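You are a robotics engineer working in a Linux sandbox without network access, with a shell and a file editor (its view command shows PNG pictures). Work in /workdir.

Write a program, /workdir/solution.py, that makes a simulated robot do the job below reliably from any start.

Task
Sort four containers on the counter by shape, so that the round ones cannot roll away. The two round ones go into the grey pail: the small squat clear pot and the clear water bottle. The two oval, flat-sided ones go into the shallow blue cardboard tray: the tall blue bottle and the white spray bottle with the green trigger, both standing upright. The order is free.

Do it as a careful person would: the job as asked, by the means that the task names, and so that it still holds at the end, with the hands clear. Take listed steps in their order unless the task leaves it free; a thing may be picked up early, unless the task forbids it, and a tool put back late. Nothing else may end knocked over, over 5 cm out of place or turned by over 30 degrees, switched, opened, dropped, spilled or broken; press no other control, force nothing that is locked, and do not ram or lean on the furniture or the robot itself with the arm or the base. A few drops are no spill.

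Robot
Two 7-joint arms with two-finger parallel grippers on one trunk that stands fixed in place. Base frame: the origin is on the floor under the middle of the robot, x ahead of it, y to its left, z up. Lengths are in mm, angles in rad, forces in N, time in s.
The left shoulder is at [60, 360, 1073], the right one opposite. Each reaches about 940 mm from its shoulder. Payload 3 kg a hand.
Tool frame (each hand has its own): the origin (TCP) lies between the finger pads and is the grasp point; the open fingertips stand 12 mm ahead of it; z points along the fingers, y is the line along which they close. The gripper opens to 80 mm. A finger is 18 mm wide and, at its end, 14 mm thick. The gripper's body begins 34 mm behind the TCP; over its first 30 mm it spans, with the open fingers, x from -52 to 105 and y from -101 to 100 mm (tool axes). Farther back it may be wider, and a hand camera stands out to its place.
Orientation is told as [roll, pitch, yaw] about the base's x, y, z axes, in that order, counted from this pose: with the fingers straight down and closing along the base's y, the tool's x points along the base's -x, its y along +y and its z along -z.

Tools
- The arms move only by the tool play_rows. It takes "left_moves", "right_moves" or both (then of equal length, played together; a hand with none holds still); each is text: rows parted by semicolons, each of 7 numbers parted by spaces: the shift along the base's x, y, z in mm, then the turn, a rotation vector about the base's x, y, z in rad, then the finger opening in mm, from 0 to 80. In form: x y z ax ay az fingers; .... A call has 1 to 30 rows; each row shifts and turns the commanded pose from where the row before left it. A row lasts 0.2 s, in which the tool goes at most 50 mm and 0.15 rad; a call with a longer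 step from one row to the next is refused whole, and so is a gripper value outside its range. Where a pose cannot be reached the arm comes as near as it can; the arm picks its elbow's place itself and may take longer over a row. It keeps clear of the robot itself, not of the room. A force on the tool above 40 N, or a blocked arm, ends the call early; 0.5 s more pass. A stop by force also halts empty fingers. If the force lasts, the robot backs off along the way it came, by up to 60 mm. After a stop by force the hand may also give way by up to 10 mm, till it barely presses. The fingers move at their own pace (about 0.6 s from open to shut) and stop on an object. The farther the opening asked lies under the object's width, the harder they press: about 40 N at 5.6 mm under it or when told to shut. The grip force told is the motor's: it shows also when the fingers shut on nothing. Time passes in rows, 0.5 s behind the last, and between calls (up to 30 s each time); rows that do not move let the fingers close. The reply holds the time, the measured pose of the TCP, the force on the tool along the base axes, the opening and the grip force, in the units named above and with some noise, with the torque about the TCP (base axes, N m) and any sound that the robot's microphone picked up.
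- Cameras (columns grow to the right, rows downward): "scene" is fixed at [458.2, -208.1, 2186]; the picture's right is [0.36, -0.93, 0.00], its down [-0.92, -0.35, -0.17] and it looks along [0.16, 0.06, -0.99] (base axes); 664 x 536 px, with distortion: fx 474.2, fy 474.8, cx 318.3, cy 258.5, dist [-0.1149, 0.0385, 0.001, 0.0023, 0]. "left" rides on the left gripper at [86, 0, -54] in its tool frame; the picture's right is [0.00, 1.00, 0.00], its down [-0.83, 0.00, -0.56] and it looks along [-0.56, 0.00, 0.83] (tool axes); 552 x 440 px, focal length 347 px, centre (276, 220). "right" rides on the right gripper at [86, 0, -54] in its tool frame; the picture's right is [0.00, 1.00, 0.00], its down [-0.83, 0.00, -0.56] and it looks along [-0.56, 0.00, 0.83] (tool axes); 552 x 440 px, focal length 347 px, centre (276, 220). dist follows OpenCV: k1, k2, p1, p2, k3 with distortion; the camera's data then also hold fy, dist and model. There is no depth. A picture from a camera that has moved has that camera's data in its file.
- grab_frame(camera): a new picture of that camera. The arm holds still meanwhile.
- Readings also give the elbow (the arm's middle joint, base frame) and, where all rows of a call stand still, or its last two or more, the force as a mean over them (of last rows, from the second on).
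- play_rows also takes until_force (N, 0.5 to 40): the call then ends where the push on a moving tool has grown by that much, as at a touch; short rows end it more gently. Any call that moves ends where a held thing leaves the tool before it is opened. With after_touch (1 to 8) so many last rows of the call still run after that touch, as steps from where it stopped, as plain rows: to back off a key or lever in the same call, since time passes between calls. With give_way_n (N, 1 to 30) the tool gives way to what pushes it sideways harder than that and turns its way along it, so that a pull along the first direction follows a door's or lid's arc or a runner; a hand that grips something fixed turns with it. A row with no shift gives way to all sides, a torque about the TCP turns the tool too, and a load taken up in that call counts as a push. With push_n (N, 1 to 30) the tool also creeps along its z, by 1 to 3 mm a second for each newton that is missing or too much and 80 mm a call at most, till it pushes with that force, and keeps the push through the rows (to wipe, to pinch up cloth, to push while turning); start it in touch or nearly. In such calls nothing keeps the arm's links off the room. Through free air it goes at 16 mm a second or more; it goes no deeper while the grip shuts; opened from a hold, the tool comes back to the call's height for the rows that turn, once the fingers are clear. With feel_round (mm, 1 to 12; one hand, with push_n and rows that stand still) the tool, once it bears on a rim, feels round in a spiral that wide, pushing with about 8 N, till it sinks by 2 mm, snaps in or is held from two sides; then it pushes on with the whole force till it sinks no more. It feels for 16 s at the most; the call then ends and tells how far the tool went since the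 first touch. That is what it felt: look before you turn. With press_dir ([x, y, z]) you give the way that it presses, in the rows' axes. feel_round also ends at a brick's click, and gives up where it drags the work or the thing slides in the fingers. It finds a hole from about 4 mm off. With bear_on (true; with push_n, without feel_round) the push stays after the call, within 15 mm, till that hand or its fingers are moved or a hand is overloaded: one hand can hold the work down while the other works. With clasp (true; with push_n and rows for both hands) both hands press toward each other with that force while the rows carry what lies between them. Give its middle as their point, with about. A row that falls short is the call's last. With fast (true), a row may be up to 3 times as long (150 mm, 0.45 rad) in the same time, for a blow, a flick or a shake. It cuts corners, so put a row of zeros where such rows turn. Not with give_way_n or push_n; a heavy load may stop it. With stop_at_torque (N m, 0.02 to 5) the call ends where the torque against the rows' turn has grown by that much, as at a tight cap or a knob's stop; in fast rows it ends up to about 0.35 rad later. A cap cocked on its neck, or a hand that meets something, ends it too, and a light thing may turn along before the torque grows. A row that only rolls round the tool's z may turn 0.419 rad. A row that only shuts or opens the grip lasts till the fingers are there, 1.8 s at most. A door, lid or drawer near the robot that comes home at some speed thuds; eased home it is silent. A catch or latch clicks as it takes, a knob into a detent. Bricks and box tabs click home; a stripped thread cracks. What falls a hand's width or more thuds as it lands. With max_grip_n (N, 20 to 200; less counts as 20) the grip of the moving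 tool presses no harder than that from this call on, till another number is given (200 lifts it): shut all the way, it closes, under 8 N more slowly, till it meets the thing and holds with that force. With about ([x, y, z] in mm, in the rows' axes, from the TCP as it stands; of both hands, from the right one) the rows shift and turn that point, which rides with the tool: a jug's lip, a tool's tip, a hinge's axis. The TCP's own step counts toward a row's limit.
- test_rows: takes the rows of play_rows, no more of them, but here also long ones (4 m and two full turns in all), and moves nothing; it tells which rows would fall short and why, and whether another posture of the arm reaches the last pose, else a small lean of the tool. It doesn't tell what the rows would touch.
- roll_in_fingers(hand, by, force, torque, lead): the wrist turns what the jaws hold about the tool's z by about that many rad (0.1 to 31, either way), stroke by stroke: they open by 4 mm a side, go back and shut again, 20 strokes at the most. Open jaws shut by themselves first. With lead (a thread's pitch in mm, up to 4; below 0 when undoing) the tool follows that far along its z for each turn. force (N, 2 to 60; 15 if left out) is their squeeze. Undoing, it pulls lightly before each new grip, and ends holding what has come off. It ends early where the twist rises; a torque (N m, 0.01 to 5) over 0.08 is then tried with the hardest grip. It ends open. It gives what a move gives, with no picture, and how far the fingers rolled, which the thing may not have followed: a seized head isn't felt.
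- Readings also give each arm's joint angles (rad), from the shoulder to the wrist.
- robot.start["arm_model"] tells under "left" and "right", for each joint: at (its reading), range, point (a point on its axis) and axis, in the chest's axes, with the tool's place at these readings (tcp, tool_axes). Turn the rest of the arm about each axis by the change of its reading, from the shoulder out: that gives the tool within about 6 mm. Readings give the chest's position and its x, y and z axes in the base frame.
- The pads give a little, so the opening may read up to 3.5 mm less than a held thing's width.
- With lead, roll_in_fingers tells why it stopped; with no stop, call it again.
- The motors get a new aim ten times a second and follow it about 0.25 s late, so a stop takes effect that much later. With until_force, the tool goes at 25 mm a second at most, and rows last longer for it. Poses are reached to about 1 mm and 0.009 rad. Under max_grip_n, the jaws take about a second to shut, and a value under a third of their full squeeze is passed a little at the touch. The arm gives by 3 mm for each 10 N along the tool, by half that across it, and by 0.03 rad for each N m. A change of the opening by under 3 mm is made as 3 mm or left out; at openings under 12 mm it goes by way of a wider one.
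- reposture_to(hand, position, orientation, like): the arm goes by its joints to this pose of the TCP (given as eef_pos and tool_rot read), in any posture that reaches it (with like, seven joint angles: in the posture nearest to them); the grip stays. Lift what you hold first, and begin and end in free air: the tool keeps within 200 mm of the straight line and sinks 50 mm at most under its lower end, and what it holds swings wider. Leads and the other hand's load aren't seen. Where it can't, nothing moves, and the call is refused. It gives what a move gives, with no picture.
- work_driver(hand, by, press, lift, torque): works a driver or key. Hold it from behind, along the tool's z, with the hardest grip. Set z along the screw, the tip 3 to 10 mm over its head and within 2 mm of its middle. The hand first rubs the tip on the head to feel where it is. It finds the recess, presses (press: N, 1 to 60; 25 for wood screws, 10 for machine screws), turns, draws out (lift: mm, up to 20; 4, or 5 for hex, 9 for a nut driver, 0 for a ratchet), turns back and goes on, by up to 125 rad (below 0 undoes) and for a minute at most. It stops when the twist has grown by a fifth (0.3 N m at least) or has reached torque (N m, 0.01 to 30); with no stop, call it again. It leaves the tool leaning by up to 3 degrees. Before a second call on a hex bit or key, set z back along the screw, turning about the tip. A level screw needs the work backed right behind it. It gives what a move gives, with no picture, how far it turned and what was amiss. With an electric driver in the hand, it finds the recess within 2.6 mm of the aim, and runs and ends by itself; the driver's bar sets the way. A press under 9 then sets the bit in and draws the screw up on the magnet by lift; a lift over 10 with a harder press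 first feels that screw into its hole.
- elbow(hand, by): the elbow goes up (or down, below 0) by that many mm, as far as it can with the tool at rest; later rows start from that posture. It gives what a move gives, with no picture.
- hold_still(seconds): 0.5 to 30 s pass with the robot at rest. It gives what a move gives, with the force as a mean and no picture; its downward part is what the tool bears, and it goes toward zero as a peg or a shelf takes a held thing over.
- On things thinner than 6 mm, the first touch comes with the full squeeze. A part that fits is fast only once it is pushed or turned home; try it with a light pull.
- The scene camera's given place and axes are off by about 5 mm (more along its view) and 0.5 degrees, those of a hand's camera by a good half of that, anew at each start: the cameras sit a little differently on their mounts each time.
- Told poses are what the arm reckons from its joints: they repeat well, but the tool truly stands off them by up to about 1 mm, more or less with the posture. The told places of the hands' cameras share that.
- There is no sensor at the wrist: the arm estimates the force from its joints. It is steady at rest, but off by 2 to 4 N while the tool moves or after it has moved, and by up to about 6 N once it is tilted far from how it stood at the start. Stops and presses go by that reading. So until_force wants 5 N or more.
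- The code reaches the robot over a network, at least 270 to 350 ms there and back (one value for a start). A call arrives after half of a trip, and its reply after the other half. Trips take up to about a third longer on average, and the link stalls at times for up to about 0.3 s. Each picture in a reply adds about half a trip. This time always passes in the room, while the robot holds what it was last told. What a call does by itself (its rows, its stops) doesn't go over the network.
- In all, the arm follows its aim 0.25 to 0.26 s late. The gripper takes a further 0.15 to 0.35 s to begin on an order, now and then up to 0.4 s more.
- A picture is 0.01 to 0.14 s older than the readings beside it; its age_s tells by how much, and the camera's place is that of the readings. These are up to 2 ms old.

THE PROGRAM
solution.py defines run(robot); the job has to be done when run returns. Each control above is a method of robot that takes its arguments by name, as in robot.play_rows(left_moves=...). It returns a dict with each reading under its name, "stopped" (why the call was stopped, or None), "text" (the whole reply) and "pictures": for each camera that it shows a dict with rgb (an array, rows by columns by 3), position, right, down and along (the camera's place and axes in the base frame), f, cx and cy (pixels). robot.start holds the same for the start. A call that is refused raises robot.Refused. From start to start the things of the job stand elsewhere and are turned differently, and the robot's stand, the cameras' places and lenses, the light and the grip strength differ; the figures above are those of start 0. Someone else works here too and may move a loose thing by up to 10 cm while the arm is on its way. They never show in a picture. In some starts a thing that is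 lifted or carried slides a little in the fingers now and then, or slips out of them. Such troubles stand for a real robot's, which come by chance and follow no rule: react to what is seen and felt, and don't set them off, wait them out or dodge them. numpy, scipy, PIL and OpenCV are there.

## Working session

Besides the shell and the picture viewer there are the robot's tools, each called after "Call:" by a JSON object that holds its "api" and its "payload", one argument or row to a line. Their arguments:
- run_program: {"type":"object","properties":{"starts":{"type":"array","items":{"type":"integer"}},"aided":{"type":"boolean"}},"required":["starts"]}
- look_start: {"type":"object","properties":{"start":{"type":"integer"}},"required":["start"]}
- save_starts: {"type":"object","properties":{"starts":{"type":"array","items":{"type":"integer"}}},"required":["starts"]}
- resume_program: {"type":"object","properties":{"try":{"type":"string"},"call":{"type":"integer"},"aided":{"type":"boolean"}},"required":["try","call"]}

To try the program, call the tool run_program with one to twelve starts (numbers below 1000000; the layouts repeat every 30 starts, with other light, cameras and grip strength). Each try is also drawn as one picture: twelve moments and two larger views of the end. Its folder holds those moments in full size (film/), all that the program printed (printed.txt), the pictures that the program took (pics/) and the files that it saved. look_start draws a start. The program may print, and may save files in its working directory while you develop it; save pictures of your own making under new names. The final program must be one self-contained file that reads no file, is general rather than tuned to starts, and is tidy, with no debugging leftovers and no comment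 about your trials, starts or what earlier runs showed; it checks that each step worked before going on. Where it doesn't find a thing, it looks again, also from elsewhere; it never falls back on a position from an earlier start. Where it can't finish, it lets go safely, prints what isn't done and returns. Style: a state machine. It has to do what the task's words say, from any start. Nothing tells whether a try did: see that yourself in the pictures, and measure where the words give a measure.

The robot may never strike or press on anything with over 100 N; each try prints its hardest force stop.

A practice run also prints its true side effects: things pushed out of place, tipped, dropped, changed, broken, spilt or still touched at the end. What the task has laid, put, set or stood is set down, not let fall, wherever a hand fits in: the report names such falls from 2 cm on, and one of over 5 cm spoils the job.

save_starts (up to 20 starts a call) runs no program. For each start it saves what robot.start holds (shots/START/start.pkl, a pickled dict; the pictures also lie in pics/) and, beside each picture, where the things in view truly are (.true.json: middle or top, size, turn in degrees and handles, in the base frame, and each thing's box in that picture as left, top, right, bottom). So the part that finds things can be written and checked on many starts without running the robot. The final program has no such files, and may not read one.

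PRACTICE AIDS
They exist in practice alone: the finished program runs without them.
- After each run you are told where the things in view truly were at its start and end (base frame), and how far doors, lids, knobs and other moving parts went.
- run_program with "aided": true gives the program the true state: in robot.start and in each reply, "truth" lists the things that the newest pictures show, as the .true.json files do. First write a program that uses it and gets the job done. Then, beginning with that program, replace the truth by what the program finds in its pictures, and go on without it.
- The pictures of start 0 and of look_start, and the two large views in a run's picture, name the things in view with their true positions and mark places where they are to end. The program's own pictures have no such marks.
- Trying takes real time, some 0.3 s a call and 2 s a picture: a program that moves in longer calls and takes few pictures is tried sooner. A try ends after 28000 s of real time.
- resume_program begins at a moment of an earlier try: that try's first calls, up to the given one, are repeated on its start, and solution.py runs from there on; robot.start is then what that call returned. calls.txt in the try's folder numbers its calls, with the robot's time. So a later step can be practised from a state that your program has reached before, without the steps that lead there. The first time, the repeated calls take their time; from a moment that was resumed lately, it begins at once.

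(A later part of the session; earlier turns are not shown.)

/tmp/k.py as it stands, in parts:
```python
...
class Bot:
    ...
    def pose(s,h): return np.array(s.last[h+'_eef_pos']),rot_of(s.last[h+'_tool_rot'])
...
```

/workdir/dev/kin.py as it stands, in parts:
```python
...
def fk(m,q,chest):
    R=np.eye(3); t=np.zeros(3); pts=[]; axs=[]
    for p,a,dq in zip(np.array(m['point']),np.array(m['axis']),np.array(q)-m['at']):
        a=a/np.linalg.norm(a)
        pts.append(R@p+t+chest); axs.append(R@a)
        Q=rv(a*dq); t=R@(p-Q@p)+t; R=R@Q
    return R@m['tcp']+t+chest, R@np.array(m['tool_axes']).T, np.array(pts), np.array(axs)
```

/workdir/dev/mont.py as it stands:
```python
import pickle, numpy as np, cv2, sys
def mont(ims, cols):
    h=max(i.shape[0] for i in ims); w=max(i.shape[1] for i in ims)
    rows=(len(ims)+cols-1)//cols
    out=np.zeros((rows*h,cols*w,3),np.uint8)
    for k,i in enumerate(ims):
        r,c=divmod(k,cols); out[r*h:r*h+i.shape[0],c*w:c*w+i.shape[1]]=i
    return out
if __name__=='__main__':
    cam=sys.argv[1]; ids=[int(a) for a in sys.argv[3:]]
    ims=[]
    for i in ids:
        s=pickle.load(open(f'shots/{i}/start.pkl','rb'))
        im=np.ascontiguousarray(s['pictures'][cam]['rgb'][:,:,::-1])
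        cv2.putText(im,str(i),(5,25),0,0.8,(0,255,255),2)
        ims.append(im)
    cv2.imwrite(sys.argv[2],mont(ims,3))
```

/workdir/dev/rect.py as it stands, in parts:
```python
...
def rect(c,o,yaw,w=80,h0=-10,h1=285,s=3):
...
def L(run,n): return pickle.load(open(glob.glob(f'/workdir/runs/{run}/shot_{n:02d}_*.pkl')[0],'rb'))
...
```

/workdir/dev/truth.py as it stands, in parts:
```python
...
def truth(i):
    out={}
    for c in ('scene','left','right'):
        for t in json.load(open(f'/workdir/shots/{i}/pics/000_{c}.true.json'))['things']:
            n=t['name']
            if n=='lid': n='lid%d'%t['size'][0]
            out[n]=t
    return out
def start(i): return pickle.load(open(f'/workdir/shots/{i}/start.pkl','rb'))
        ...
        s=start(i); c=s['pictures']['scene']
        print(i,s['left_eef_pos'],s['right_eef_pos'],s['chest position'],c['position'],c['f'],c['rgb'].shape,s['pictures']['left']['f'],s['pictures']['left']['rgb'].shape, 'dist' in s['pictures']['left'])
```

View /workdir/view/m1.png

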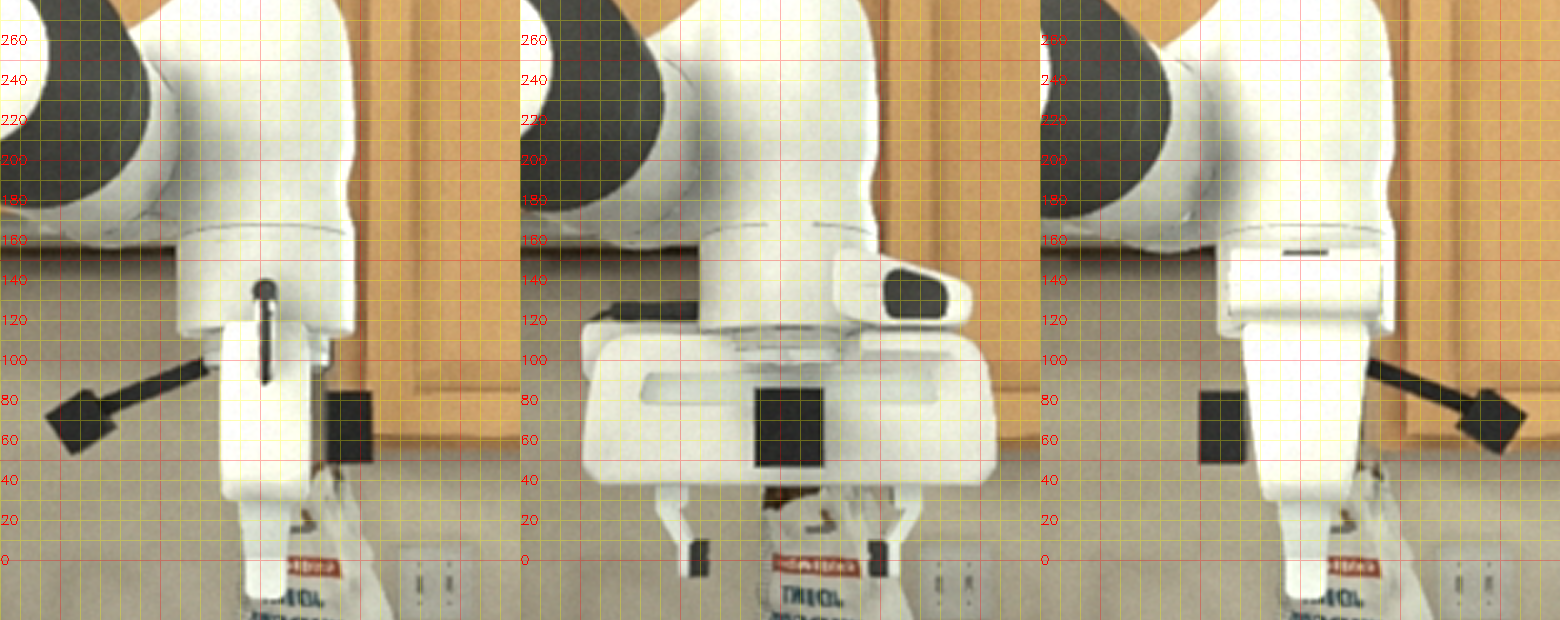

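View /workdir/view/m2.png

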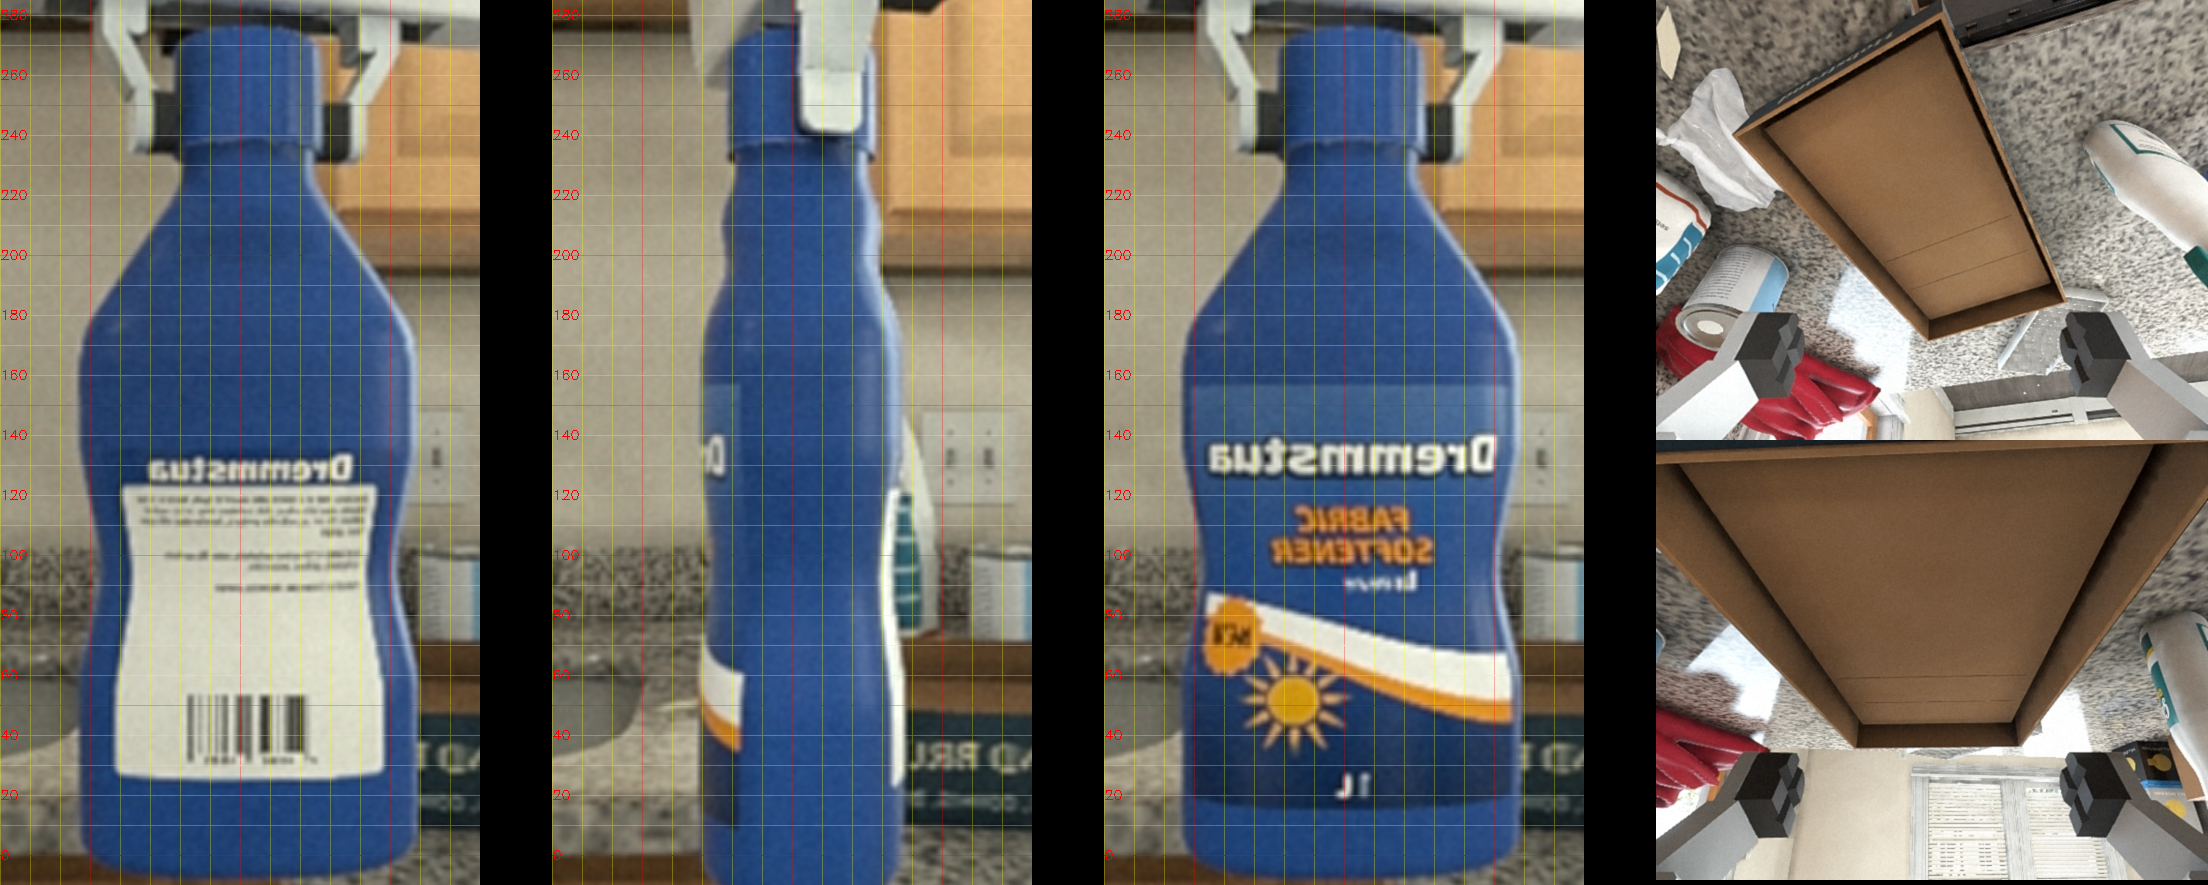

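```bash
mkdir -p /workdir/src && cd /workdir/src && cat > 00_head.py <<'E'
"""Sort four containers by shape: the round ones into the pail, the oval ones into the tray.

Things are found by fitting their shapes to the pictures, moves are planned against those shapes,
and a state machine runs the job and checks every step. Lengths are in mm, angles in rad.
A tool pose is (x, y, z, yaw, pitch), so the fingers always close along a level line.
"""
import itertools
from dataclasses import dataclass, field, replace

import cv2
import numpy as np
from scipy import ndimage
from scipy.optimize import minimize
from scipy.spatial import cKDTree
from scipy.spatial.transform import Rotation

COUNTER = 915.0
PAIL_HEIGHT, PAIL_FLOOR, PAIL_FLOOR_RADIUS = 165.0, 4.0, 65.0
TRAY_SIZE, TRAY_FLOOR = np.array([406.0, 221.0, 68.0]), 37.0
OPEN = 80.0
UP = np.array([0.0, 0.0, 1.0])
FINGERS_DOWN = np.diag([-1.0, 1.0, -1.0])


def turn(axis, angle):
    """Rotation matrices about the base's x, y or z axis, one for each angle."""
    angle = np.asarray(angle, float)
    i, j = {'x': (1, 2), 'y': (2, 0), 'z': (0, 1)}[axis]
    matrix = np.broadcast_to(np.eye(3), angle.shape + (3, 3)).copy()
    matrix[..., i, i] = matrix[..., j, j] = np.cos(angle)
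    matrix[..., j, i] = np.sin(angle)
    matrix[..., i, j] = -np.sin(angle)
    return matrix


def tool_axes(pose):
    return turn('z', pose[..., 3]) @ turn('y', -pose[..., 4]) @ FINGERS_DOWN


def carried(points, pose):
    """Points of the tool frame in the base frame, for each pose."""
    return points @ np.swapaxes(tool_axes(pose), -1, -2) + pose[..., None, :3]


def shifted(pose, by):
    moved = np.array(pose, float)
    moved[..., :3] += by
    return moved


def unit(vector):
    return vector / np.linalg.norm(vector, axis=-1, keepdims=True)


def wrapped(angle, period=2 * np.pi):
    return (angle + period / 2) % period - period / 2


def combinations(*values):
    return np.array(list(itertools.product(*values)), float)


E
cat > 10_shapes.py <<'E'
# ---------------------------------------------------------------- shapes

def ring(z, half_x, half_y=None, count=20):
    angle = np.arange(count) * 2 * np.pi / count
    return np.c_[half_x * np.cos(angle), (half_y or half_x) * np.sin(angle), np.full(count, z)]


def column(colour, *profile):
    """Convex slices of a body whose profile is given as (z, radius) or (z, half x, half y)."""
    return [(colour, np.stack([ring(*low), ring(*high)]))
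            for low, high in zip(profile, profile[1:])]


def plate(colour, thickness, *outline):
    """A flat convex part, given by its outline in x and z."""
    return [(colour, np.array([[(x, side * thickness / 2, z) for x, z in outline]
                               for side in (-1, 1)], float))]


def walls(colour, length, width, height):
    corners = np.array([(1, 1), (-1, 1), (-1, -1), (1, -1)]) * (length / 2, width / 2)
    return [(colour, np.array([np.c_[corners, np.full(4, z)] for z in (0, height)]))]


def mantle(loops, spacing=4.0):
    """Points all over the mantle between two closed loops."""
    points = []
    for index in range(loops.shape[1]):
        corners = loops[:, [index - 1, index]]
        across = np.linalg.norm(corners[:, 1] - corners[:, 0], axis=1).max()
        along = np.linalg.norm(corners[1] - corners[0], axis=1).max()
        edges = np.linspace(corners[:, 0], corners[:, 1], int(across / spacing) + 1, endpoint=False)
        points.append(np.linspace(edges[:, 0], edges[:, 1], int(along / spacing) + 2).reshape(-1, 3))
    return np.vstack(points)


def thinned(points, spacing):
    return points[np.unique(np.round(points / spacing), axis=0, return_index=True)[1]]


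class Shape:
    """A rigid thing made of convex parts. Its origin is the middle of its foot."""

    def __init__(self, parts, hollow=False):
        self.parts = parts
        points = [mantle(loops) for _, loops in parts]
        if not hollow:
            top = parts[-1][1][1]
            points.append(mantle(np.stack([top, np.broadcast_to(top.mean(axis=0), top.shape)])))
        self.surface = thinned(np.vstack(points), 4.0)
        self.coarse = thinned(self.surface, 24.0)
        self.height = self.surface[:, 2].max()


POT, WATER, BLUE, SPRAY = 'clear pot', 'water bottle', 'blue bottle', 'spray bottle'
PAIL, TRAY = 'pail', 'tray'
SHAPES = {
    POT: Shape(column('pale', (0, 27), (17, 30), (20, 33))),
    WATER: Shape(column('clear', (0, 32), (135, 32), (185, 15), (198, 14))
                 + column('blue', (198, 16), (216, 16))),
    BLUE: Shape(column('blue', (0, 55, 32), (55, 56, 33), (95, 50, 29), (145, 56, 33), (174, 55, 32),
                       (200, 38, 26), (225, 22, 22), (231, 22, 22))
                + column('blue', (231, 25), (266, 25))),
    SPRAY: Shape(column('white', (0, 52, 29), (95, 52, 29), (140, 32, 21), (178, 14, 14), (205, 14, 14))
                 + column('green', (205, 16), (224, 16)) + column('green', (224, 11), (236, 11))
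                 + plate('green', 12, (32, 242), (41, 243), (46, 222), (44, 197), (39, 197))
                 + plate('green', 15, (45, 250), (58, 250), (58, 265), (45, 265))
                 + plate('white', 25, (-38, 224), (-33, 223), (-16, 235), (-29, 258))
                 + plate('white', 25, (-16, 235), (12, 236), (45, 246), (45, 269), (-22, 266), (-29, 258))),
    PAIL: Shape(column('dark', (0, 68), (160, 81), (PAIL_HEIGHT, 84)), hollow=True),
    TRAY: Shape(walls('brown', *TRAY_SIZE), hollow=True),
}
CONTAINER = {BLUE: TRAY, SPRAY: TRAY, POT: PAIL, WATER: PAIL}


@dataclass(frozen=True)
class Thing:
    """Where a shape is: its foot, its turn about the vertical, and how it rests."""
    name: str
    foot: np.ndarray
    yaw: float = 0.0
    rest: np.ndarray = field(default_factory=lambda: np.eye(3))

    @property
    def shape(self):
        return SHAPES[self.name]

    @property
    def axes(self):
        return turn('z', self.yaw) @ self.rest

    @property
    def upright(self):
        return self.rest[2, 2] > 0.95

    def to_base(self, points):
        return np.asarray(points, float) @ self.axes.T + self.foot

    def to_own(self, points):
        return (points - self.foot) @ self.axes


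E
cat > 30_arm.py <<'E'
# ---------------------------------------------------------------- arms

def hand_spheres(opening):
    """Spheres (x, y, z, radius) in the tool frame that cover the hand and its camera."""
    spheres = [(0, y, -54, 22) for y in np.linspace(-82, 82, 9)]
    spheres += [(0, y, -85, 31) for y in np.linspace(-72, 72, 5)]
    spheres += [(-42, 0, -66, 24), (89, 0, -68, 23), (55, 0, -88, 10),
                (0, 0, -135, 48), (0, 0, -180, 48), (0, 0, -225, 50)]
    for side in (-1, 1):
        spheres += [(0, side * (opening / 2 + out), z, radius)
                    for out, z, radius in ((8, 2, 9), (12, -14, 11), (17, -27, 12))]
        spheres.append((0, side * 65, -135, 33))
    return np.array(spheres, float)


# (back along the forearm, sideways along the wrist's axis, radius)
FOREARM_SPHERES = np.array([(0, -5, 53), (0, 40, 53), (0, 80, 53), (85, 85, 42), (165, 65, 48),
                            (240, 0, 60), (310, 0, 60), (384, 0, 65)], float)


class Arm:
    """Kinematics of one arm, for many postures at once."""

    def __init__(self, side, start):
        model = start['arm_model'][side]
        chest, frame = np.array(start['chest position']), np.array(start['chest axes'])
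        self.side, self.sign = side, 1 if side == 'left' else -1
        self.zero = np.array(model['at'])
        self.low, self.high = np.array(model['range']).T
        self.points = np.array(model['point']) @ frame + chest
        self.axes = unit(np.array(model['axis']) @ frame)
        self.tcp = np.array(model['tcp']) @ frame + chest
        self.tool = (np.array(model['tool_axes']) @ frame).T
        self.cross = np.cross(np.eye(3), self.axes[:, None])
        self.shoulder = self.points[0]
        self.home = np.array([370.0, self.sign * 400.0, 1360.0, 0.0, 0.0])

    def forward(self, joints):
        """The TCP, the tool's axes, and each joint's point and axis."""
        rotation, shift = np.broadcast_to(np.eye(3), (len(joints), 3, 3)), 0.0
        points, axes = [], []
        for point, axis, cross, angle in zip(self.points, self.axes, self.cross, (joints - self.zero).T):
            points.append(rotation @ point + shift)
            axes.append(rotation @ axis)
            angle = angle[:, None, None]
            rotation = rotation @ (np.eye(3) + np.sin(angle) * cross + (1 - np.cos(angle)) * (cross @ cross))
            shift = points[-1] - rotation @ point
        return rotation @ self.tcp + shift, rotation @ self.tool, np.stack(points, 1), np.stack(axes, 1)

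    def follow(self, joints, paths):
        """Follow paths (path, step, pose) with the least joint motion.

        Returns the joints at every step and each path's room to the limits of reach, in rad.
        """
        joints = np.broadcast_to(joints, (len(paths), 7))
        lever, course, worst = 200.0, [], 0.0
        for poses in np.swapaxes(paths, 0, 1):
            aim = tool_axes(poses)
            for _ in range(3):
                tcp, tool, points, axes = self.forward(joints)
                twist = np.cross(tool, aim, axis=1).sum(axis=2) / 2
                error = np.c_[poses[:, :3] - tcp, lever * twist]
                jacobian = np.concatenate([np.cross(axes, tcp[:, None] - points), lever * axes], axis=2)
                normal = np.swapaxes(jacobian, 1, 2) @ jacobian + 25.0 * np.eye(6)
                step = (jacobian @ np.linalg.solve(normal, error[..., None]))[..., 0]
                joints = joints + np.clip(step, -0.4, 0.4)
            worst = np.maximum(worst, np.linalg.norm(error, axis=1))
            course.append(joints)
        course = np.stack(course, 1)
        low = np.maximum(self.low, [-9, -9, -9, 0.47, -9, -0.3, -9])
        high = np.minimum(self.high, [9, 9, 9, 2.9, 9, 2.9, 9])
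        room = np.minimum(course - low, high - course).min(axis=(1, 2))
        return course, np.where(worst < 2.0, room, -1.0)

    def spheres(self, joints, opening):
        """Middles (posture, sphere, xyz) and radii of spheres that cover hand and forearm."""
        tcp, tool, points, axes = self.forward(joints)
        hand = hand_spheres(opening)
        wrist, back, across = points[:, 5], axes[:, 4], axes[:, 5]
        back = back * np.sign(((points[:, 3] - wrist) * back).sum(axis=1, keepdims=True))
        forearm = wrist[:, None] + FOREARM_SPHERES[:, :2] @ np.stack([back, across], 1)
        middles = np.concatenate([hand[:, :3] @ np.swapaxes(tool, 1, 2) + tcp[:, None], forearm], axis=1)
        return middles, np.r_[hand[:, 3], FOREARM_SPHERES[:, 2]]

    def heading(self, point):
        """Direction from the shoulder to a point."""
        return np.arctan2(point[..., 1] - self.shoulder[1], point[..., 0] - self.shoulder[0])

    def yaws(self, point, step):
        """The tool yaws that the last joint allows above a point."""
        return self.heading(point) - self.sign * np.arange(-1.95, 3.5, step)


E
cd /workdir; cat src/00_head.py src/10_shapes.py src/30_arm.py > /tmp/t.py; cat >> /tmp/t.py <<'E'
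import sys; sys.path.insert(0,'/workdir/dev')
from truth import *
from mont import mont
import rect
def project(c,P):
    d=P-c['position']; z=d@c['along']; x=d@c['right']/z; y=d@c['down']/z
    if 'dist' in c:
        k1,k2,p1,p2,k3=c['dist']; r2=x*x+y*y; g=1+k1*r2+k2*r2**2
        x,y=x*g+2*p1*x*y+p2*(r2+2*x*x), y*g+p1*(r2+2*y*y)+2*p2*x*y
    return np.stack([c['cx']+c['f']*x,c['cy']+c.get('fy',c['f'])*y],-1),z
ims=[]
def draw(c,s,l):
    im=cv2.resize(c['rgb'][:,:,::-1],None,fx=1.4,fy=1.4)
    for side in ('left','right'):
        a=Arm(side,s); m,r=a.spheres(np.array([l[side+'_joint angles']]),80)
        uv,z=project(c,m[0])
        for p,zz,rr in zip(uv,z,r):
            if zz>150: cv2.circle(im,tuple((p*1.4).astype(int)),int(rr/zz*c['f']*1.4),(0,0,255),1)
    return im
for i in (10,0,17):
    s=start(i); ims.append(draw(s['pictures']['scene'],s,s))
d=rect.L('004_start17',1); ims.append(draw(d['pic'],start(17),d['last']))
cv2.imwrite('view/m1.png',mont(ims,2))
for n,sh in SHAPES.items(): print(n,len(sh.surface),len(sh.coarse))
E
python3 /tmp/t.py
```

```text
clear pot 437 17
water bottle 2273 74
blue bottle 4245 135
spray bottle 3645 135
pail 5076 200
tray 5688 208
```

View /workdir/view/m1.png

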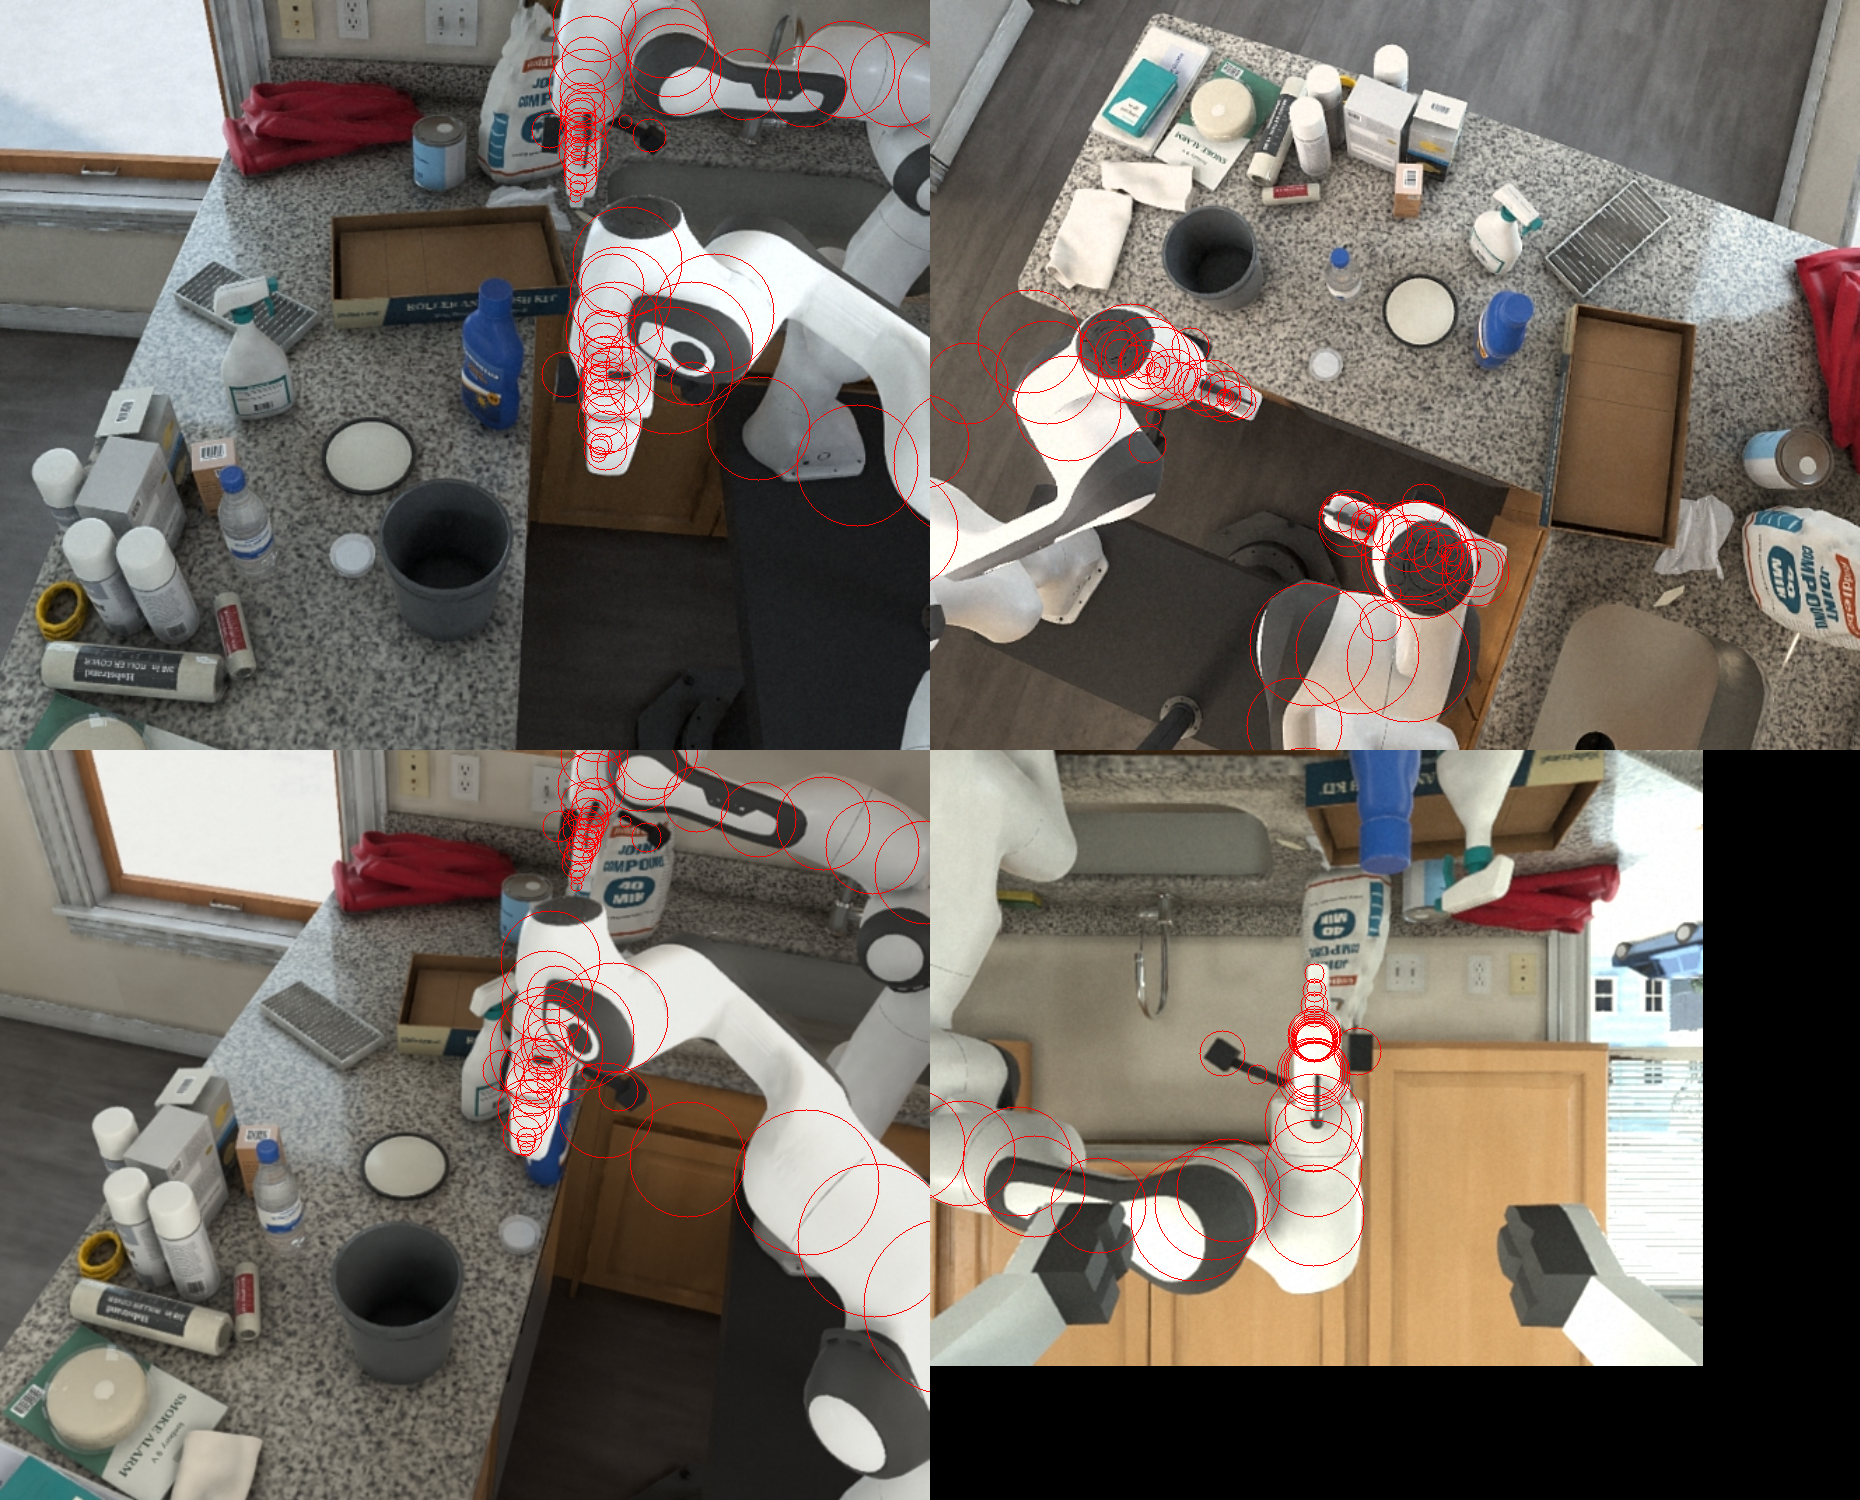

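```bash
cd /workdir/src && python3 - <<'E'
s=open('30_arm.py').read()
s=s.replace("""    spheres = [(0, y, -54, 22) for y in np.linspace(-82, 82, 9)]
""","""    spheres = [(x, y, -45, 11) for x in (-11, 11) for y in np.linspace(-90, 90, 13)]
    spheres += [(0, y, -62, 25) for y in np.linspace(-78, 78, 5)]
""")
s=s.replace("wrist, back, across = points[:, 5], axes[:, 4], axes[:, 5]","wrist, back, across = points[:, 5], axes[:, 4], -self.sign * axes[:, 5]")
s=s.replace("# (back along the forearm, sideways along the wrist's axis, radius)","# (back along the forearm, inward along the wrist's axis, radius)")
s=s.replace('''    def yaws(self, point, step):''','''    def drawn_in(self, poses):
        """The poses, moved level toward the shoulder as far as it takes to reach them with ease."""
        poses = np.array(poses, float)
        fingers = tool_axes(poses)[..., 2]
        for _ in range(4):
            flange = poses[..., :3] - 207 * fingers - self.shoulder
            aside = unit(flange - fingers * (flange * fingers).sum(axis=-1, keepdims=True))
            excess = np.linalg.norm(flange - 88 * aside, axis=-1, keepdims=True) - 700
            poses[..., :2] -= np.maximum(excess, 0) * unit(flange[..., :2])
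        return poses

    def yaws(self, point, step):''')
open('30_arm.py','w').write(s)
E
cat > 40_plan.py <<'E'
# ---------------------------------------------------------------- planning

AMPLE_GAP, LEAST_GAP = 45.0, 5.0
AMPLE_JOINT_ROOM, LEAST_JOINT_ROOM = 0.45, 0.06
PITCHES = np.radians([0, 8, -8, 16, -16, 25, -25, 35, -35, 45, -45, 55, -55, 65, -65])
LIFT, CARRY_HEIGHT = 15.0, 40.0


def sampled(waypoints, step=30.0, turn_step=0.2):
    """Evenly spaced poses along straight legs; waypoints is (path, waypoint, pose)."""
    legs = []
    for begin, end in itertools.pairwise(np.swapaxes(waypoints, 0, 1)):
        change = end - begin
        steps = max(np.linalg.norm(change[:, :3], axis=1).max() / step,
                    np.linalg.norm(change[:, 3:], axis=1).max() / turn_step)
        legs.append(np.linspace(begin, end, int(steps) + 2, axis=1)[:, 1:])
    return np.concatenate(legs, axis=1)


def chained(*poses):
    """Waypoints (path, waypoint, pose) from single poses and arrays of poses."""
    return np.stack(np.broadcast_arrays(*map(np.atleast_2d, poses)), axis=1)


class Obstacles:
    def __init__(self, things):
        surfaces = [thing.to_base(thing.shape.surface) for thing in things]
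        self.tree = cKDTree(np.vstack(surfaces + [np.zeros((1, 3))]))

    def gap(self, middles, radii):
        """Each path's least gap to the things, for spheres given as (path, step, sphere, xyz)."""
        radii = np.broadcast_to(radii, middles.shape[2])
        gaps = np.full(len(middles), AMPLE_GAP)
        for radius in np.unique(radii):
            distance = self.tree.query(middles[:, :, radii == radius],
                                       distance_upper_bound=radius + AMPLE_GAP)[0]
            gaps = np.minimum(gaps, distance.min(axis=(1, 2)) - radius)
        return gaps


def gap_cost(gap, least=LEAST_GAP):
    return np.where(gap < least, np.inf, 150 * (1 - gap / AMPLE_GAP) ** 2)


@dataclass(frozen=True)
class Hold:
    """A thing as it was when the tool at this pose gripped it."""
    thing: Thing
    pose: np.ndarray

    def in_tool(self, points):
        return (self.thing.to_base(points) - self.pose[:3]) @ tool_axes(self.pose)

    def at(self, pose):
        """The thing when the tool is at another pose."""
        axes = tool_axes(pose) @ tool_axes(self.pose).T @ self.thing.axes
        yaw = self.thing.yaw + pose[3] - self.pose[3]
        return Thing(self.thing.name, carried(self.in_tool([(0, 0, 0)]), pose)[0], yaw, turn('z', -yaw) @ axes)

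    def poses_for(self, feet, yaws):
        """The tool poses with these yaws that bring the thing's foot to these places."""
        poses = np.c_[np.zeros((len(yaws), 3)), yaws, np.full(len(yaws), self.pose[4])]
        return shifted(poses, feet - carried(self.in_tool([(0, 0, 0)]), poses)[:, 0])


@dataclass(frozen=True)
class Option:
    """A checked move: its waypoints, what it costs and the posture in which it ends."""
    cost: float
    waypoints: np.ndarray
    joints: np.ndarray

    @property
    def end(self):
        return self.waypoints[-1]


def by_cost(options):
    return sorted(options, key=lambda option: option.cost)


class Planner:
    """Plans one arm's moves among the things that stand on the counter."""

    def __init__(self, arm, things):
        self.arm, self.things = arm, things
        self.known_obstacles = {}

    def obstacles(self, without=None, only=None):
        names = tuple(name for name in self.things if name != without and only in (None, name))
        if names not in self.known_obstacles:
            self.known_obstacles[names] = Obstacles([self.things[name] for name in names])
        return self.known_obstacles[names]

    def assess(self, joints, waypoints, costs, target=None, opening=OPEN, step=30.0):
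        """The feasible ones among paths, as options. The hand may pass close to the target."""
        course, room = self.arm.follow(joints, sampled(waypoints, step))
        keep = np.flatnonzero((room > LEAST_JOINT_ROOM) & np.isfinite(costs))
        if not len(keep):
            return []
        middles, radii = self.arm.spheres(course[keep].reshape(-1, 7), opening)
        middles = middles.reshape(len(keep), -1, len(radii), 3)
        costs = costs[keep] + 120 * (1 - np.minimum(room[keep] / AMPLE_JOINT_ROOM, 1)) ** 2
        costs += gap_cost(self.obstacles(without=target).gap(middles, radii))
        costs[(middles[..., 2] - radii).min(axis=(1, 2)) < COUNTER + 2] = np.inf
        if target in self.things:
            gap = self.obstacles(only=target).gap(middles, radii)
            costs += np.where(gap < 2.5, np.inf, 10 * np.maximum(6 - gap, 0))
        return by_cost(Option(cost, waypoints[index], course[index, -1])
                       for index, cost in zip(keep, costs) if np.isfinite(cost))

    def assess_afar(self, joints, pose, waypoints, costs, **how):
        """As assess, for short paths that begin away from the present pose."""
        course, _ = self.arm.follow(joints, sampled(chained(pose, waypoints[:, 0]), 80.0, 0.4))
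        return self.assess(course[:, -1], chained(waypoints[:, 0], *np.swapaxes(waypoints, 0, 1)), costs, **how)

    def route(self, joints, begin, end, hold=None):
        """The cheapest free path between two poses, or None. A load stays low and over the counter."""
        if hold is None:
            heights = np.array([0, 1130, 1200, 1270, 1340])
            places = np.array([end[:2], (begin[:2] + end[:2]) / 2])
        else:
            heights = COUNTER + begin[2] - hold.at(begin).foot[2] + CARRY_HEIGHT + np.array([0, 55, 150, 260])
            feet = np.array([thing.foot[:2] for thing in self.things.values()] + [begin[:2], end[:2]])
            low = np.maximum(feet.min(axis=0), np.minimum(begin[:2], end[:2]) - (300, 100))
            high = np.minimum(feet.max(axis=0), np.maximum(begin[:2], end[:2]) + (100, 100))
            places = np.vstack([end[:2], combinations(*map(np.arange, low, high + 1, (40, 50)))])
        choice = combinations(range(len(places)), heights, (0, 1))
        places, heights, via_risen = places[choice[:, 0].astype(int)], choice[:, 1], choice[:, 2]
        before, after = (np.linalg.norm(places - pose[:2], axis=1) + 1 for pose in (begin, end))
        via = begin + (end - begin) * (before / (before + after))[:, None]
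        via[:, :2], via[:, 2] = places, np.maximum(heights, min(begin[2], end[2]))
        first = shifted(np.broadcast_to(begin, via.shape), np.outer(np.maximum(via[:, 2] - begin[2], 0), UP))
        second = shifted(via, np.outer(via_risen * np.maximum(end[2] - via[:, 2], 0), UP))
        waypoints = chained(begin, *map(self.arm.drawn_in, (first, via, second)), end)
        lengths = np.linalg.norm(np.diff(waypoints[..., :3], axis=1), axis=2)
        costs = 0.25 * lengths.sum(axis=1)
        if hold is not None:
            middle_heights = (waypoints[:, 1:, 2] + waypoints[:, :-1, 2]) / 2 - heights.min()
            costs += 0.15 * (lengths * np.clip(middle_heights / 50, 0, 2)).sum(axis=1)

        best = []
        target, opening = (None, OPEN) if hold is None else (hold.thing.name, 50.0)
        order = np.argsort(costs)
        for batch in np.array_split(order, len(order) // 40 + 1):
            if best and best[0].cost < costs[batch[0]] + 15:
                break
            if hold is not None:
                load = carried(hold.in_tool(hold.thing.shape.coarse), sampled(waypoints[batch]))
                costs[batch] += gap_cost(self.obstacles(without=target).gap(load, 5.0))
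                batch = batch[costs[batch] < (best[0].cost if best else np.inf)]
            if len(batch):
                best = by_cost(best + self.without(target).assess(joints, waypoints[batch], costs[batch],
                                                                  opening=opening))
        return best[0] if best else None

    def without(self, name):
        planner = Planner(self.arm, {key: thing for key, thing in self.things.items() if key != name})
        planner.known_obstacles = self.known_obstacles
        return planner

    def grasps(self, thing):
        """Ways to take an upright thing by its top: poses, costs, and the thing's turn as the jaws shut."""
        yaws, along, skews = self.arm.yaws(thing.foot, np.radians(15)), (0,), None
        heights, pitches = {POT: (17,), WATER: (207,), BLUE: (243, 252), SPRAY: (251, 258)}[thing.name], PITCHES
        if thing.name == POT:
            pitches = PITCHES[np.abs(PITCHES) < 0.5]
        if thing.name == SPRAY:
            skews = combinations(np.pi * np.arange(-2, 3), np.radians([0, 12, -12, 24, -24, 35, -35]))
            usable = np.abs(wrapped(thing.yaw) + skews.sum(axis=1) - yaws.mean()) < np.ptp(yaws) / 2
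            yaws, along = wrapped(thing.yaw) + skews[usable].sum(axis=1), (0, 12, 24)
        x, z, yaw, pitch = combinations(along, heights, yaws, pitches).T
        skew = wrapped(yaw - thing.yaw, np.pi) * (thing.name == SPRAY)
        sideways = np.abs(np.sin(yaw - self.arm.heading(thing.foot)))
        costs = (2.5 * x + 2 * (z - z.min()) + 90 * np.abs(skew) + 25 * np.abs(pitch) * (1 + sideways)
                 + 6 * np.abs(yaw - self.arm.heading(thing.foot)))
        leans_back = np.sin(pitch) * np.cos(yaw - self.arm.heading(thing.foot)) < -0.2
        return np.c_[thing.to_base(np.c_[x, 0 * x, z]), yaw, pitch][~leans_back], costs[~leans_back]

    def approaches(self, joints, pose, name):
        """Options from a hover pose in to a grasp of the thing."""
        grasps, costs = self.grasps(self.things[name])
        back = unit(UP * 0.6 - tool_axes(grasps)[:, :, 2])
        hovers = self.arm.drawn_in(shifted(grasps, 95 * back))
        waypoints = chained(hovers, shifted(grasps, 35 * back), grasps)
        return self.assess_afar(joints, pose, waypoints, costs, target=name, step=15.0)

    def hold_after(self, name, grasp):
        """The hold once the jaws have shut, which turns the spray bottle's flat head into line."""
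        thing = self.things[name]
        if name == SPRAY:
            skew = wrapped(grasp[3] - thing.yaw, np.pi)
            thing = replace(thing, yaw=thing.yaw + skew,
                            foot=grasp[:3] + turn('z', skew) @ (thing.foot - grasp[:3]))
        return Hold(thing, grasp)

    def spots(self, name):
        """Places for a thing's foot in its container, and their costs."""
        container = self.things[CONTAINER[name]]
        mates = [thing for other, thing in self.things.items()
                 if other != name and CONTAINER.get(other) == container.name and is_inside(thing, container)]
        if container.name == TRAY:
            spots = container.to_base(combinations(np.arange(-120, 121, 20), (0,), (TRAY_FLOOR,)))
            if mates:
                apart = np.linalg.norm(spots - mates[0].foot, axis=1)
                return spots, np.where(apart < 135, np.inf, np.maximum(190 - apart, 0))
            farness = np.linalg.norm(spots - self.arm.shoulder, axis=1)
            return spots, 0.6 * np.abs(farness - farness.max() + 25)
        floor = container.foot + PAIL_FLOOR * UP
        if name == POT:
            return floor + np.outer(PAIL_HEIGHT - PAIL_FLOOR + np.arange(-48, 0, 3), UP), 2.0 * np.arange(16)
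        return np.array([mates[0].foot + 20 * UP if mates else floor]), np.zeros(1)

    def descents(self, joints, pose, hold):
        """Options from above the container down to where the held thing is let go."""
        name = hold.thing.name
        container = self.things[CONTAINER[name]]
        spots, spot_costs = self.spots(name)
        yaws = self.arm.yaws(container.foot, np.radians(15))
        index, yaw = combinations(range(len(spots)), yaws).T
        feet = spots[index.astype(int)]
        places = hold.poses_for(feet, yaw)
        above = shifted(places, np.outer(container.foot[2] + container.shape.height + 30 - feet[:, 2], UP))
        costs = spot_costs[index.astype(int)] + 15 * np.abs(yaw - pose[3])
        waypoints = chained(above, places)
        if name != POT:
            return self.without(name).assess_afar(joints, pose, waypoints, costs, step=15.0)
        return self.without(name).assess_afar(joints, pose, waypoints, costs, target=PAIL, step=15.0)

    def delivery(self, joints, pose, hold):
        """The route and the descent that bring a held thing into its container, or None."""
        for descent in self.descents(joints, pose, hold)[:4]:
            route = self.route(joints, pose, descent.waypoints[0], hold)
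            if route:
                return route, descent
        return None

    def pick(self, joints, pose, name):
        """The cheapest way to fetch a thing such that it can be delivered: (cost, route, approach)."""
        candidates, pitches = [], set()
        for approach in self.approaches(joints, pose, name):
            grasp = approach.end
            if grasp[4] in pitches or (candidates and approach.cost > min(c[0] for c in candidates) + 20):
                continue
            pitches.add(grasp[4])
            hold = self.hold_after(name, grasp)
            descents = self.descents(approach.joints, grasp, hold)
            if descents:
                candidates.append((approach.cost + descents[0].cost, approach, hold))
        for cost, approach, hold in sorted(candidates, key=lambda candidate: candidate[0]):
            route = self.route(joints, pose, approach.waypoints[0])
            if route and self.delivery(approach.joints, shifted(approach.end, LIFT * UP), hold):
                return cost, route, approach
        return None


def is_inside(thing, container):
    if container.name == PAIL:
        middle = container.to_own(thing.to_base((0, 0, thing.shape.height / 3)))
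        return np.hypot(*middle[:2]) < PAIL_FLOOR_RADIUS and middle[2] < PAIL_HEIGHT
    return bool((np.abs(container.to_own(thing.foot)[:2]) < TRAY_SIZE[:2] / 2 - 25).all())


E
cat > /workdir/dev/world.py <<'E'
from truth import truth,start
NAMES={'spray bottle':SPRAY,'fabric softener':BLUE,'water bottle':WATER,'touch-up pot':POT,'paint pail':PAIL,'pail grey':PAIL,'painting set box':TRAY}
def things_of(items):
    out={}
    for t in items:
        n=NAMES.get(t['name'])
        if n is None: continue
        p=np.array(t.get('centre',t.get('top')),float); yaw=np.radians(t['yaw'])
        z=t['foot_top_z'][0] if 'foot_top_z' in t else COUNTER
        foot=np.array([p[0],p[1],z])
        if n==SPRAY:
            yaw=wrapped(yaw+np.pi); foot[:2]-=3*np.array([np.cos(yaw),np.sin(yaw)])
        if n==TRAY: yaw=wrapped(yaw,np.pi); foot[2]=COUNTER
        out[n]=Thing(n,foot,yaw)
    return out
PAILS={15:(586,165),18:(690,260)}
def world(i):
    w=things_of(truth(i).values())
    if PAIL not in w: w[PAIL]=Thing(PAIL,np.array([*PAILS[i],COUNTER]))
    return w
E
cat > /workdir/dev/plan_test.py <<'E'
import time,sys
def home_joints(arm,s):
    p=np.array([*s[arm.side+'_eef_pos'],0,0.])
    c,r=arm.follow(np.array(s[arm.side+'_joint angles']),sampled(chained(p,arm.home)))
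    return c[0,-1]
for i in [int(a) for a in sys.argv[1:]]:
    s=start(i); w=world(i); arms=[Arm(x,s) for x in ('left','right')]; q={a.side:home_joints(a,s) for a in arms}
    for name in (BLUE,SPRAY,POT,WATER):
        t=time.time(); arm=arms[0] if CONTAINER[name]==PAIL else arms[1]
        P=Planner(arm,w); r=P.pick(q[arm.side],arm.home,name)
        if r is None:
            print(i,name,'NONE',len(P.approaches(q[arm.side],arm.home,name)),'%.1fs'%(time.time()-t)); continue
        cost,route,ap=r; hold=P.hold_after(name,ap.end); rt,de=P.delivery(ap.joints,shifted(ap.end,LIFT*UP),hold)
        g=ap.end
        print(i,name[:5],'cost %.0f ap %.0f rt %.0f carry %.0f de %.0f'%(cost,ap.cost,route.cost,rt.cost,de.cost),'grasp',np.round(w[name].to_own(g[:3])[[0,2]]),np.round(np.degrees(g[3:])),'skew',round(np.degrees(wrapped(g[3]-w[name].yaw,np.pi))) if name==SPRAY else '', 'place',np.round(de.end[:3]),round(np.degrees(de.end[3])),'via',np.round(rt.waypoints[2,:3]),'%.1fs'%(time.time()-t))
        th=hold.at(de.end)
        if name==POT: th=replace(th,foot=np.r_[th.foot[:2],919])
        w=dict(w); w[name]=th
E
cd /workdir; cat src/00_head.py src/10_shapes.py src/30_arm.py src/40_plan.py dev/world.py dev/plan_test.py > dev/_pt.py; cd dev; time python3 _pt.py 0 10 13 18 3 12
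```

```text
0 blue  cost 27 ap 9 rt 103 carry 155 de 18 grasp [  0. 243.] [-4. 16.] skew  place [ 764. -589. 1195.] 3 via [ 778. -400. 1198.] 1.8s
0 spray cost 167 ap 155 rt 138 carry 230 de 12 grasp [ 12. 258.] [24. 45.] skew -35 place [ 576. -627. 1210.] 18 via [ 696. -427. 1213.] 1.5s
0 clear cost 5 ap 1 rt 151 carry 255 de 4 grasp [ 0. 17.] [-29.   0.] skew  place [ 715.  210. 1052.] -36 via [627.  11. 972.] 2.1s
0 water cost 13 ap 13 rt 144 carry 219 de 0 grasp [  0. 207.] [-21.  25.] skew  place [ 715.  210. 1146.] -21 via [ 747.   30. 1162.] 0.8s
10 blue  cost 17 ap 9 rt 72 carry 180 de 8 grasp [  0. 243.] [ 6. 16.] skew  place [ 784. -535. 1195.] 7 via [ 723. -350. 1198.] 1.8s
10 spray cost 164 ap 163 rt 143 carry 234 de 2 grasp [ 24. 258.] [-2. 55.] skew -24 place [ 563. -569. 1210.] -8 via [ 683. -369. 1213.] 1.7s
10 clear pot NONE 0 0.3s
10 water cost 48 ap 44 rt 153 carry 231 de 4 grasp [  0. 207.] [-191.  -45.] skew  place [ 641.  108. 1126.] -197 via [ 848.  103. 1312.] 1.7s
13 blue  cost 12 ap 5 rt 62 carry 179 de 7 grasp [  0. 243.] [2. 8.] skew  place [ 734. -585. 1195.] 1 via [ 680. -400. 1198.] 1.9s
13 spray cost 111 ap 109 rt 133 carry 233 de 1 grasp [  0. 251.] [-49.  55.] skew 35 place [ 537. -623. 1203.] -44 via [ 560. -423. 1206.] 1.8s
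13 clear cost 3 ap 1 rt 150 carry 271 de 2 grasp [ 0. 17.] [-37.   0.] skew  place [ 679.  233. 1052.] -35 via [600.  25. 972.] 2.1s
13 water cost 13 ap 13 rt 142 carry 215 de 0 grasp [  0. 207.] [-19.  25.] skew  place [ 679.  233. 1146.] -20 via [ 777.  113. 1162.] 0.9s
18 blue  cost 12 ap 5 rt 77 carry 199 de 7 grasp [  0. 243.] [17.  8.] skew  place [ 734. -535. 1195.] 21 via [ 684. -350. 1198.] 2.6s
18 spray cost 151 ap 145 rt 142 carry 256 de 5 grasp [  0. 251.] [-46.  65.] skew 35 place [ 537. -573. 1203.] -54 via [ 564. -373. 1206.] 2.2s
18 clear cost 4 ap 1 rt 116 carry 235 de 3 grasp [ 0. 17.] [-21.   0.] skew  place [ 690.  260. 1052.] -17 via [ 524.  113. 1027.] 1.7s
18 water cost 9 ap 9 rt 133 carry 207 de 1 grasp [  0. 207.] [-15.  16.] skew  place [ 690.  260. 1146.] -17 via [ 726.  125. 1312.] 0.8s
3 blue  cost 42 ap 36 rt 83 carry 155 de 7 grasp [  0. 252.] [-9. 35.] skew  place [ 853. -581. 1204.] -11 via [ 733. -400. 1207.] 1.7s
3 spray cost 14 ap 12 rt 121 carry 185 de 2 grasp [  0. 251.] [-5. 25.] skew 0 place [ 637. -623. 1203.] -11 via [ 757. -423. 1206.] 1.2s
3 clear cost 18 ap 9 rt 194 carry 362 de 9 grasp [ 0. 17.] [-48.  16.] skew  place [ 764.  185. 1061.] -52 via [ 677.  -18. 1232.] 2.0s
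3 water cost 13 ap 13 rt 129 carry 209 de 0 grasp [  0. 207.] [-22.  25.] skew  place [ 764.  185. 1146.] -22 via [ 677.   61. 1162.] 1.0s
12 blue  cost 6 ap 1 rt 64 carry 197 de 5 grasp [  0. 243.] [20.  0.] skew  place [ 653. -531. 1195.] 17 via [ 548. -350. 1198.] 2.1s
12 spray cost 29 ap 28 rt 113 carry 231 de 1 grasp [  0. 251.] [-55.  25.] skew 0 place [ 437. -573. 1203.] -58 via [ 477. -373. 1206.] 2.1s
12 clear cost 142 ap 136 rt 207 carry 297 de 6 grasp [ 0. 17.] [-120.  -16.] skew  place [ 608.  279. 1058.] -122 via [ 637.  130. 1122.] 1.3s
12 water cost 2 ap 1 rt 122 carry 229 de 2 grasp [  0. 207.] [-25.   0.] skew  place [ 608.  279. 1146.] -32 via [ 637.  109. 1162.] 1.0s
real	0m39.066s
user	0m38.652s
sys	0m0.326s
```

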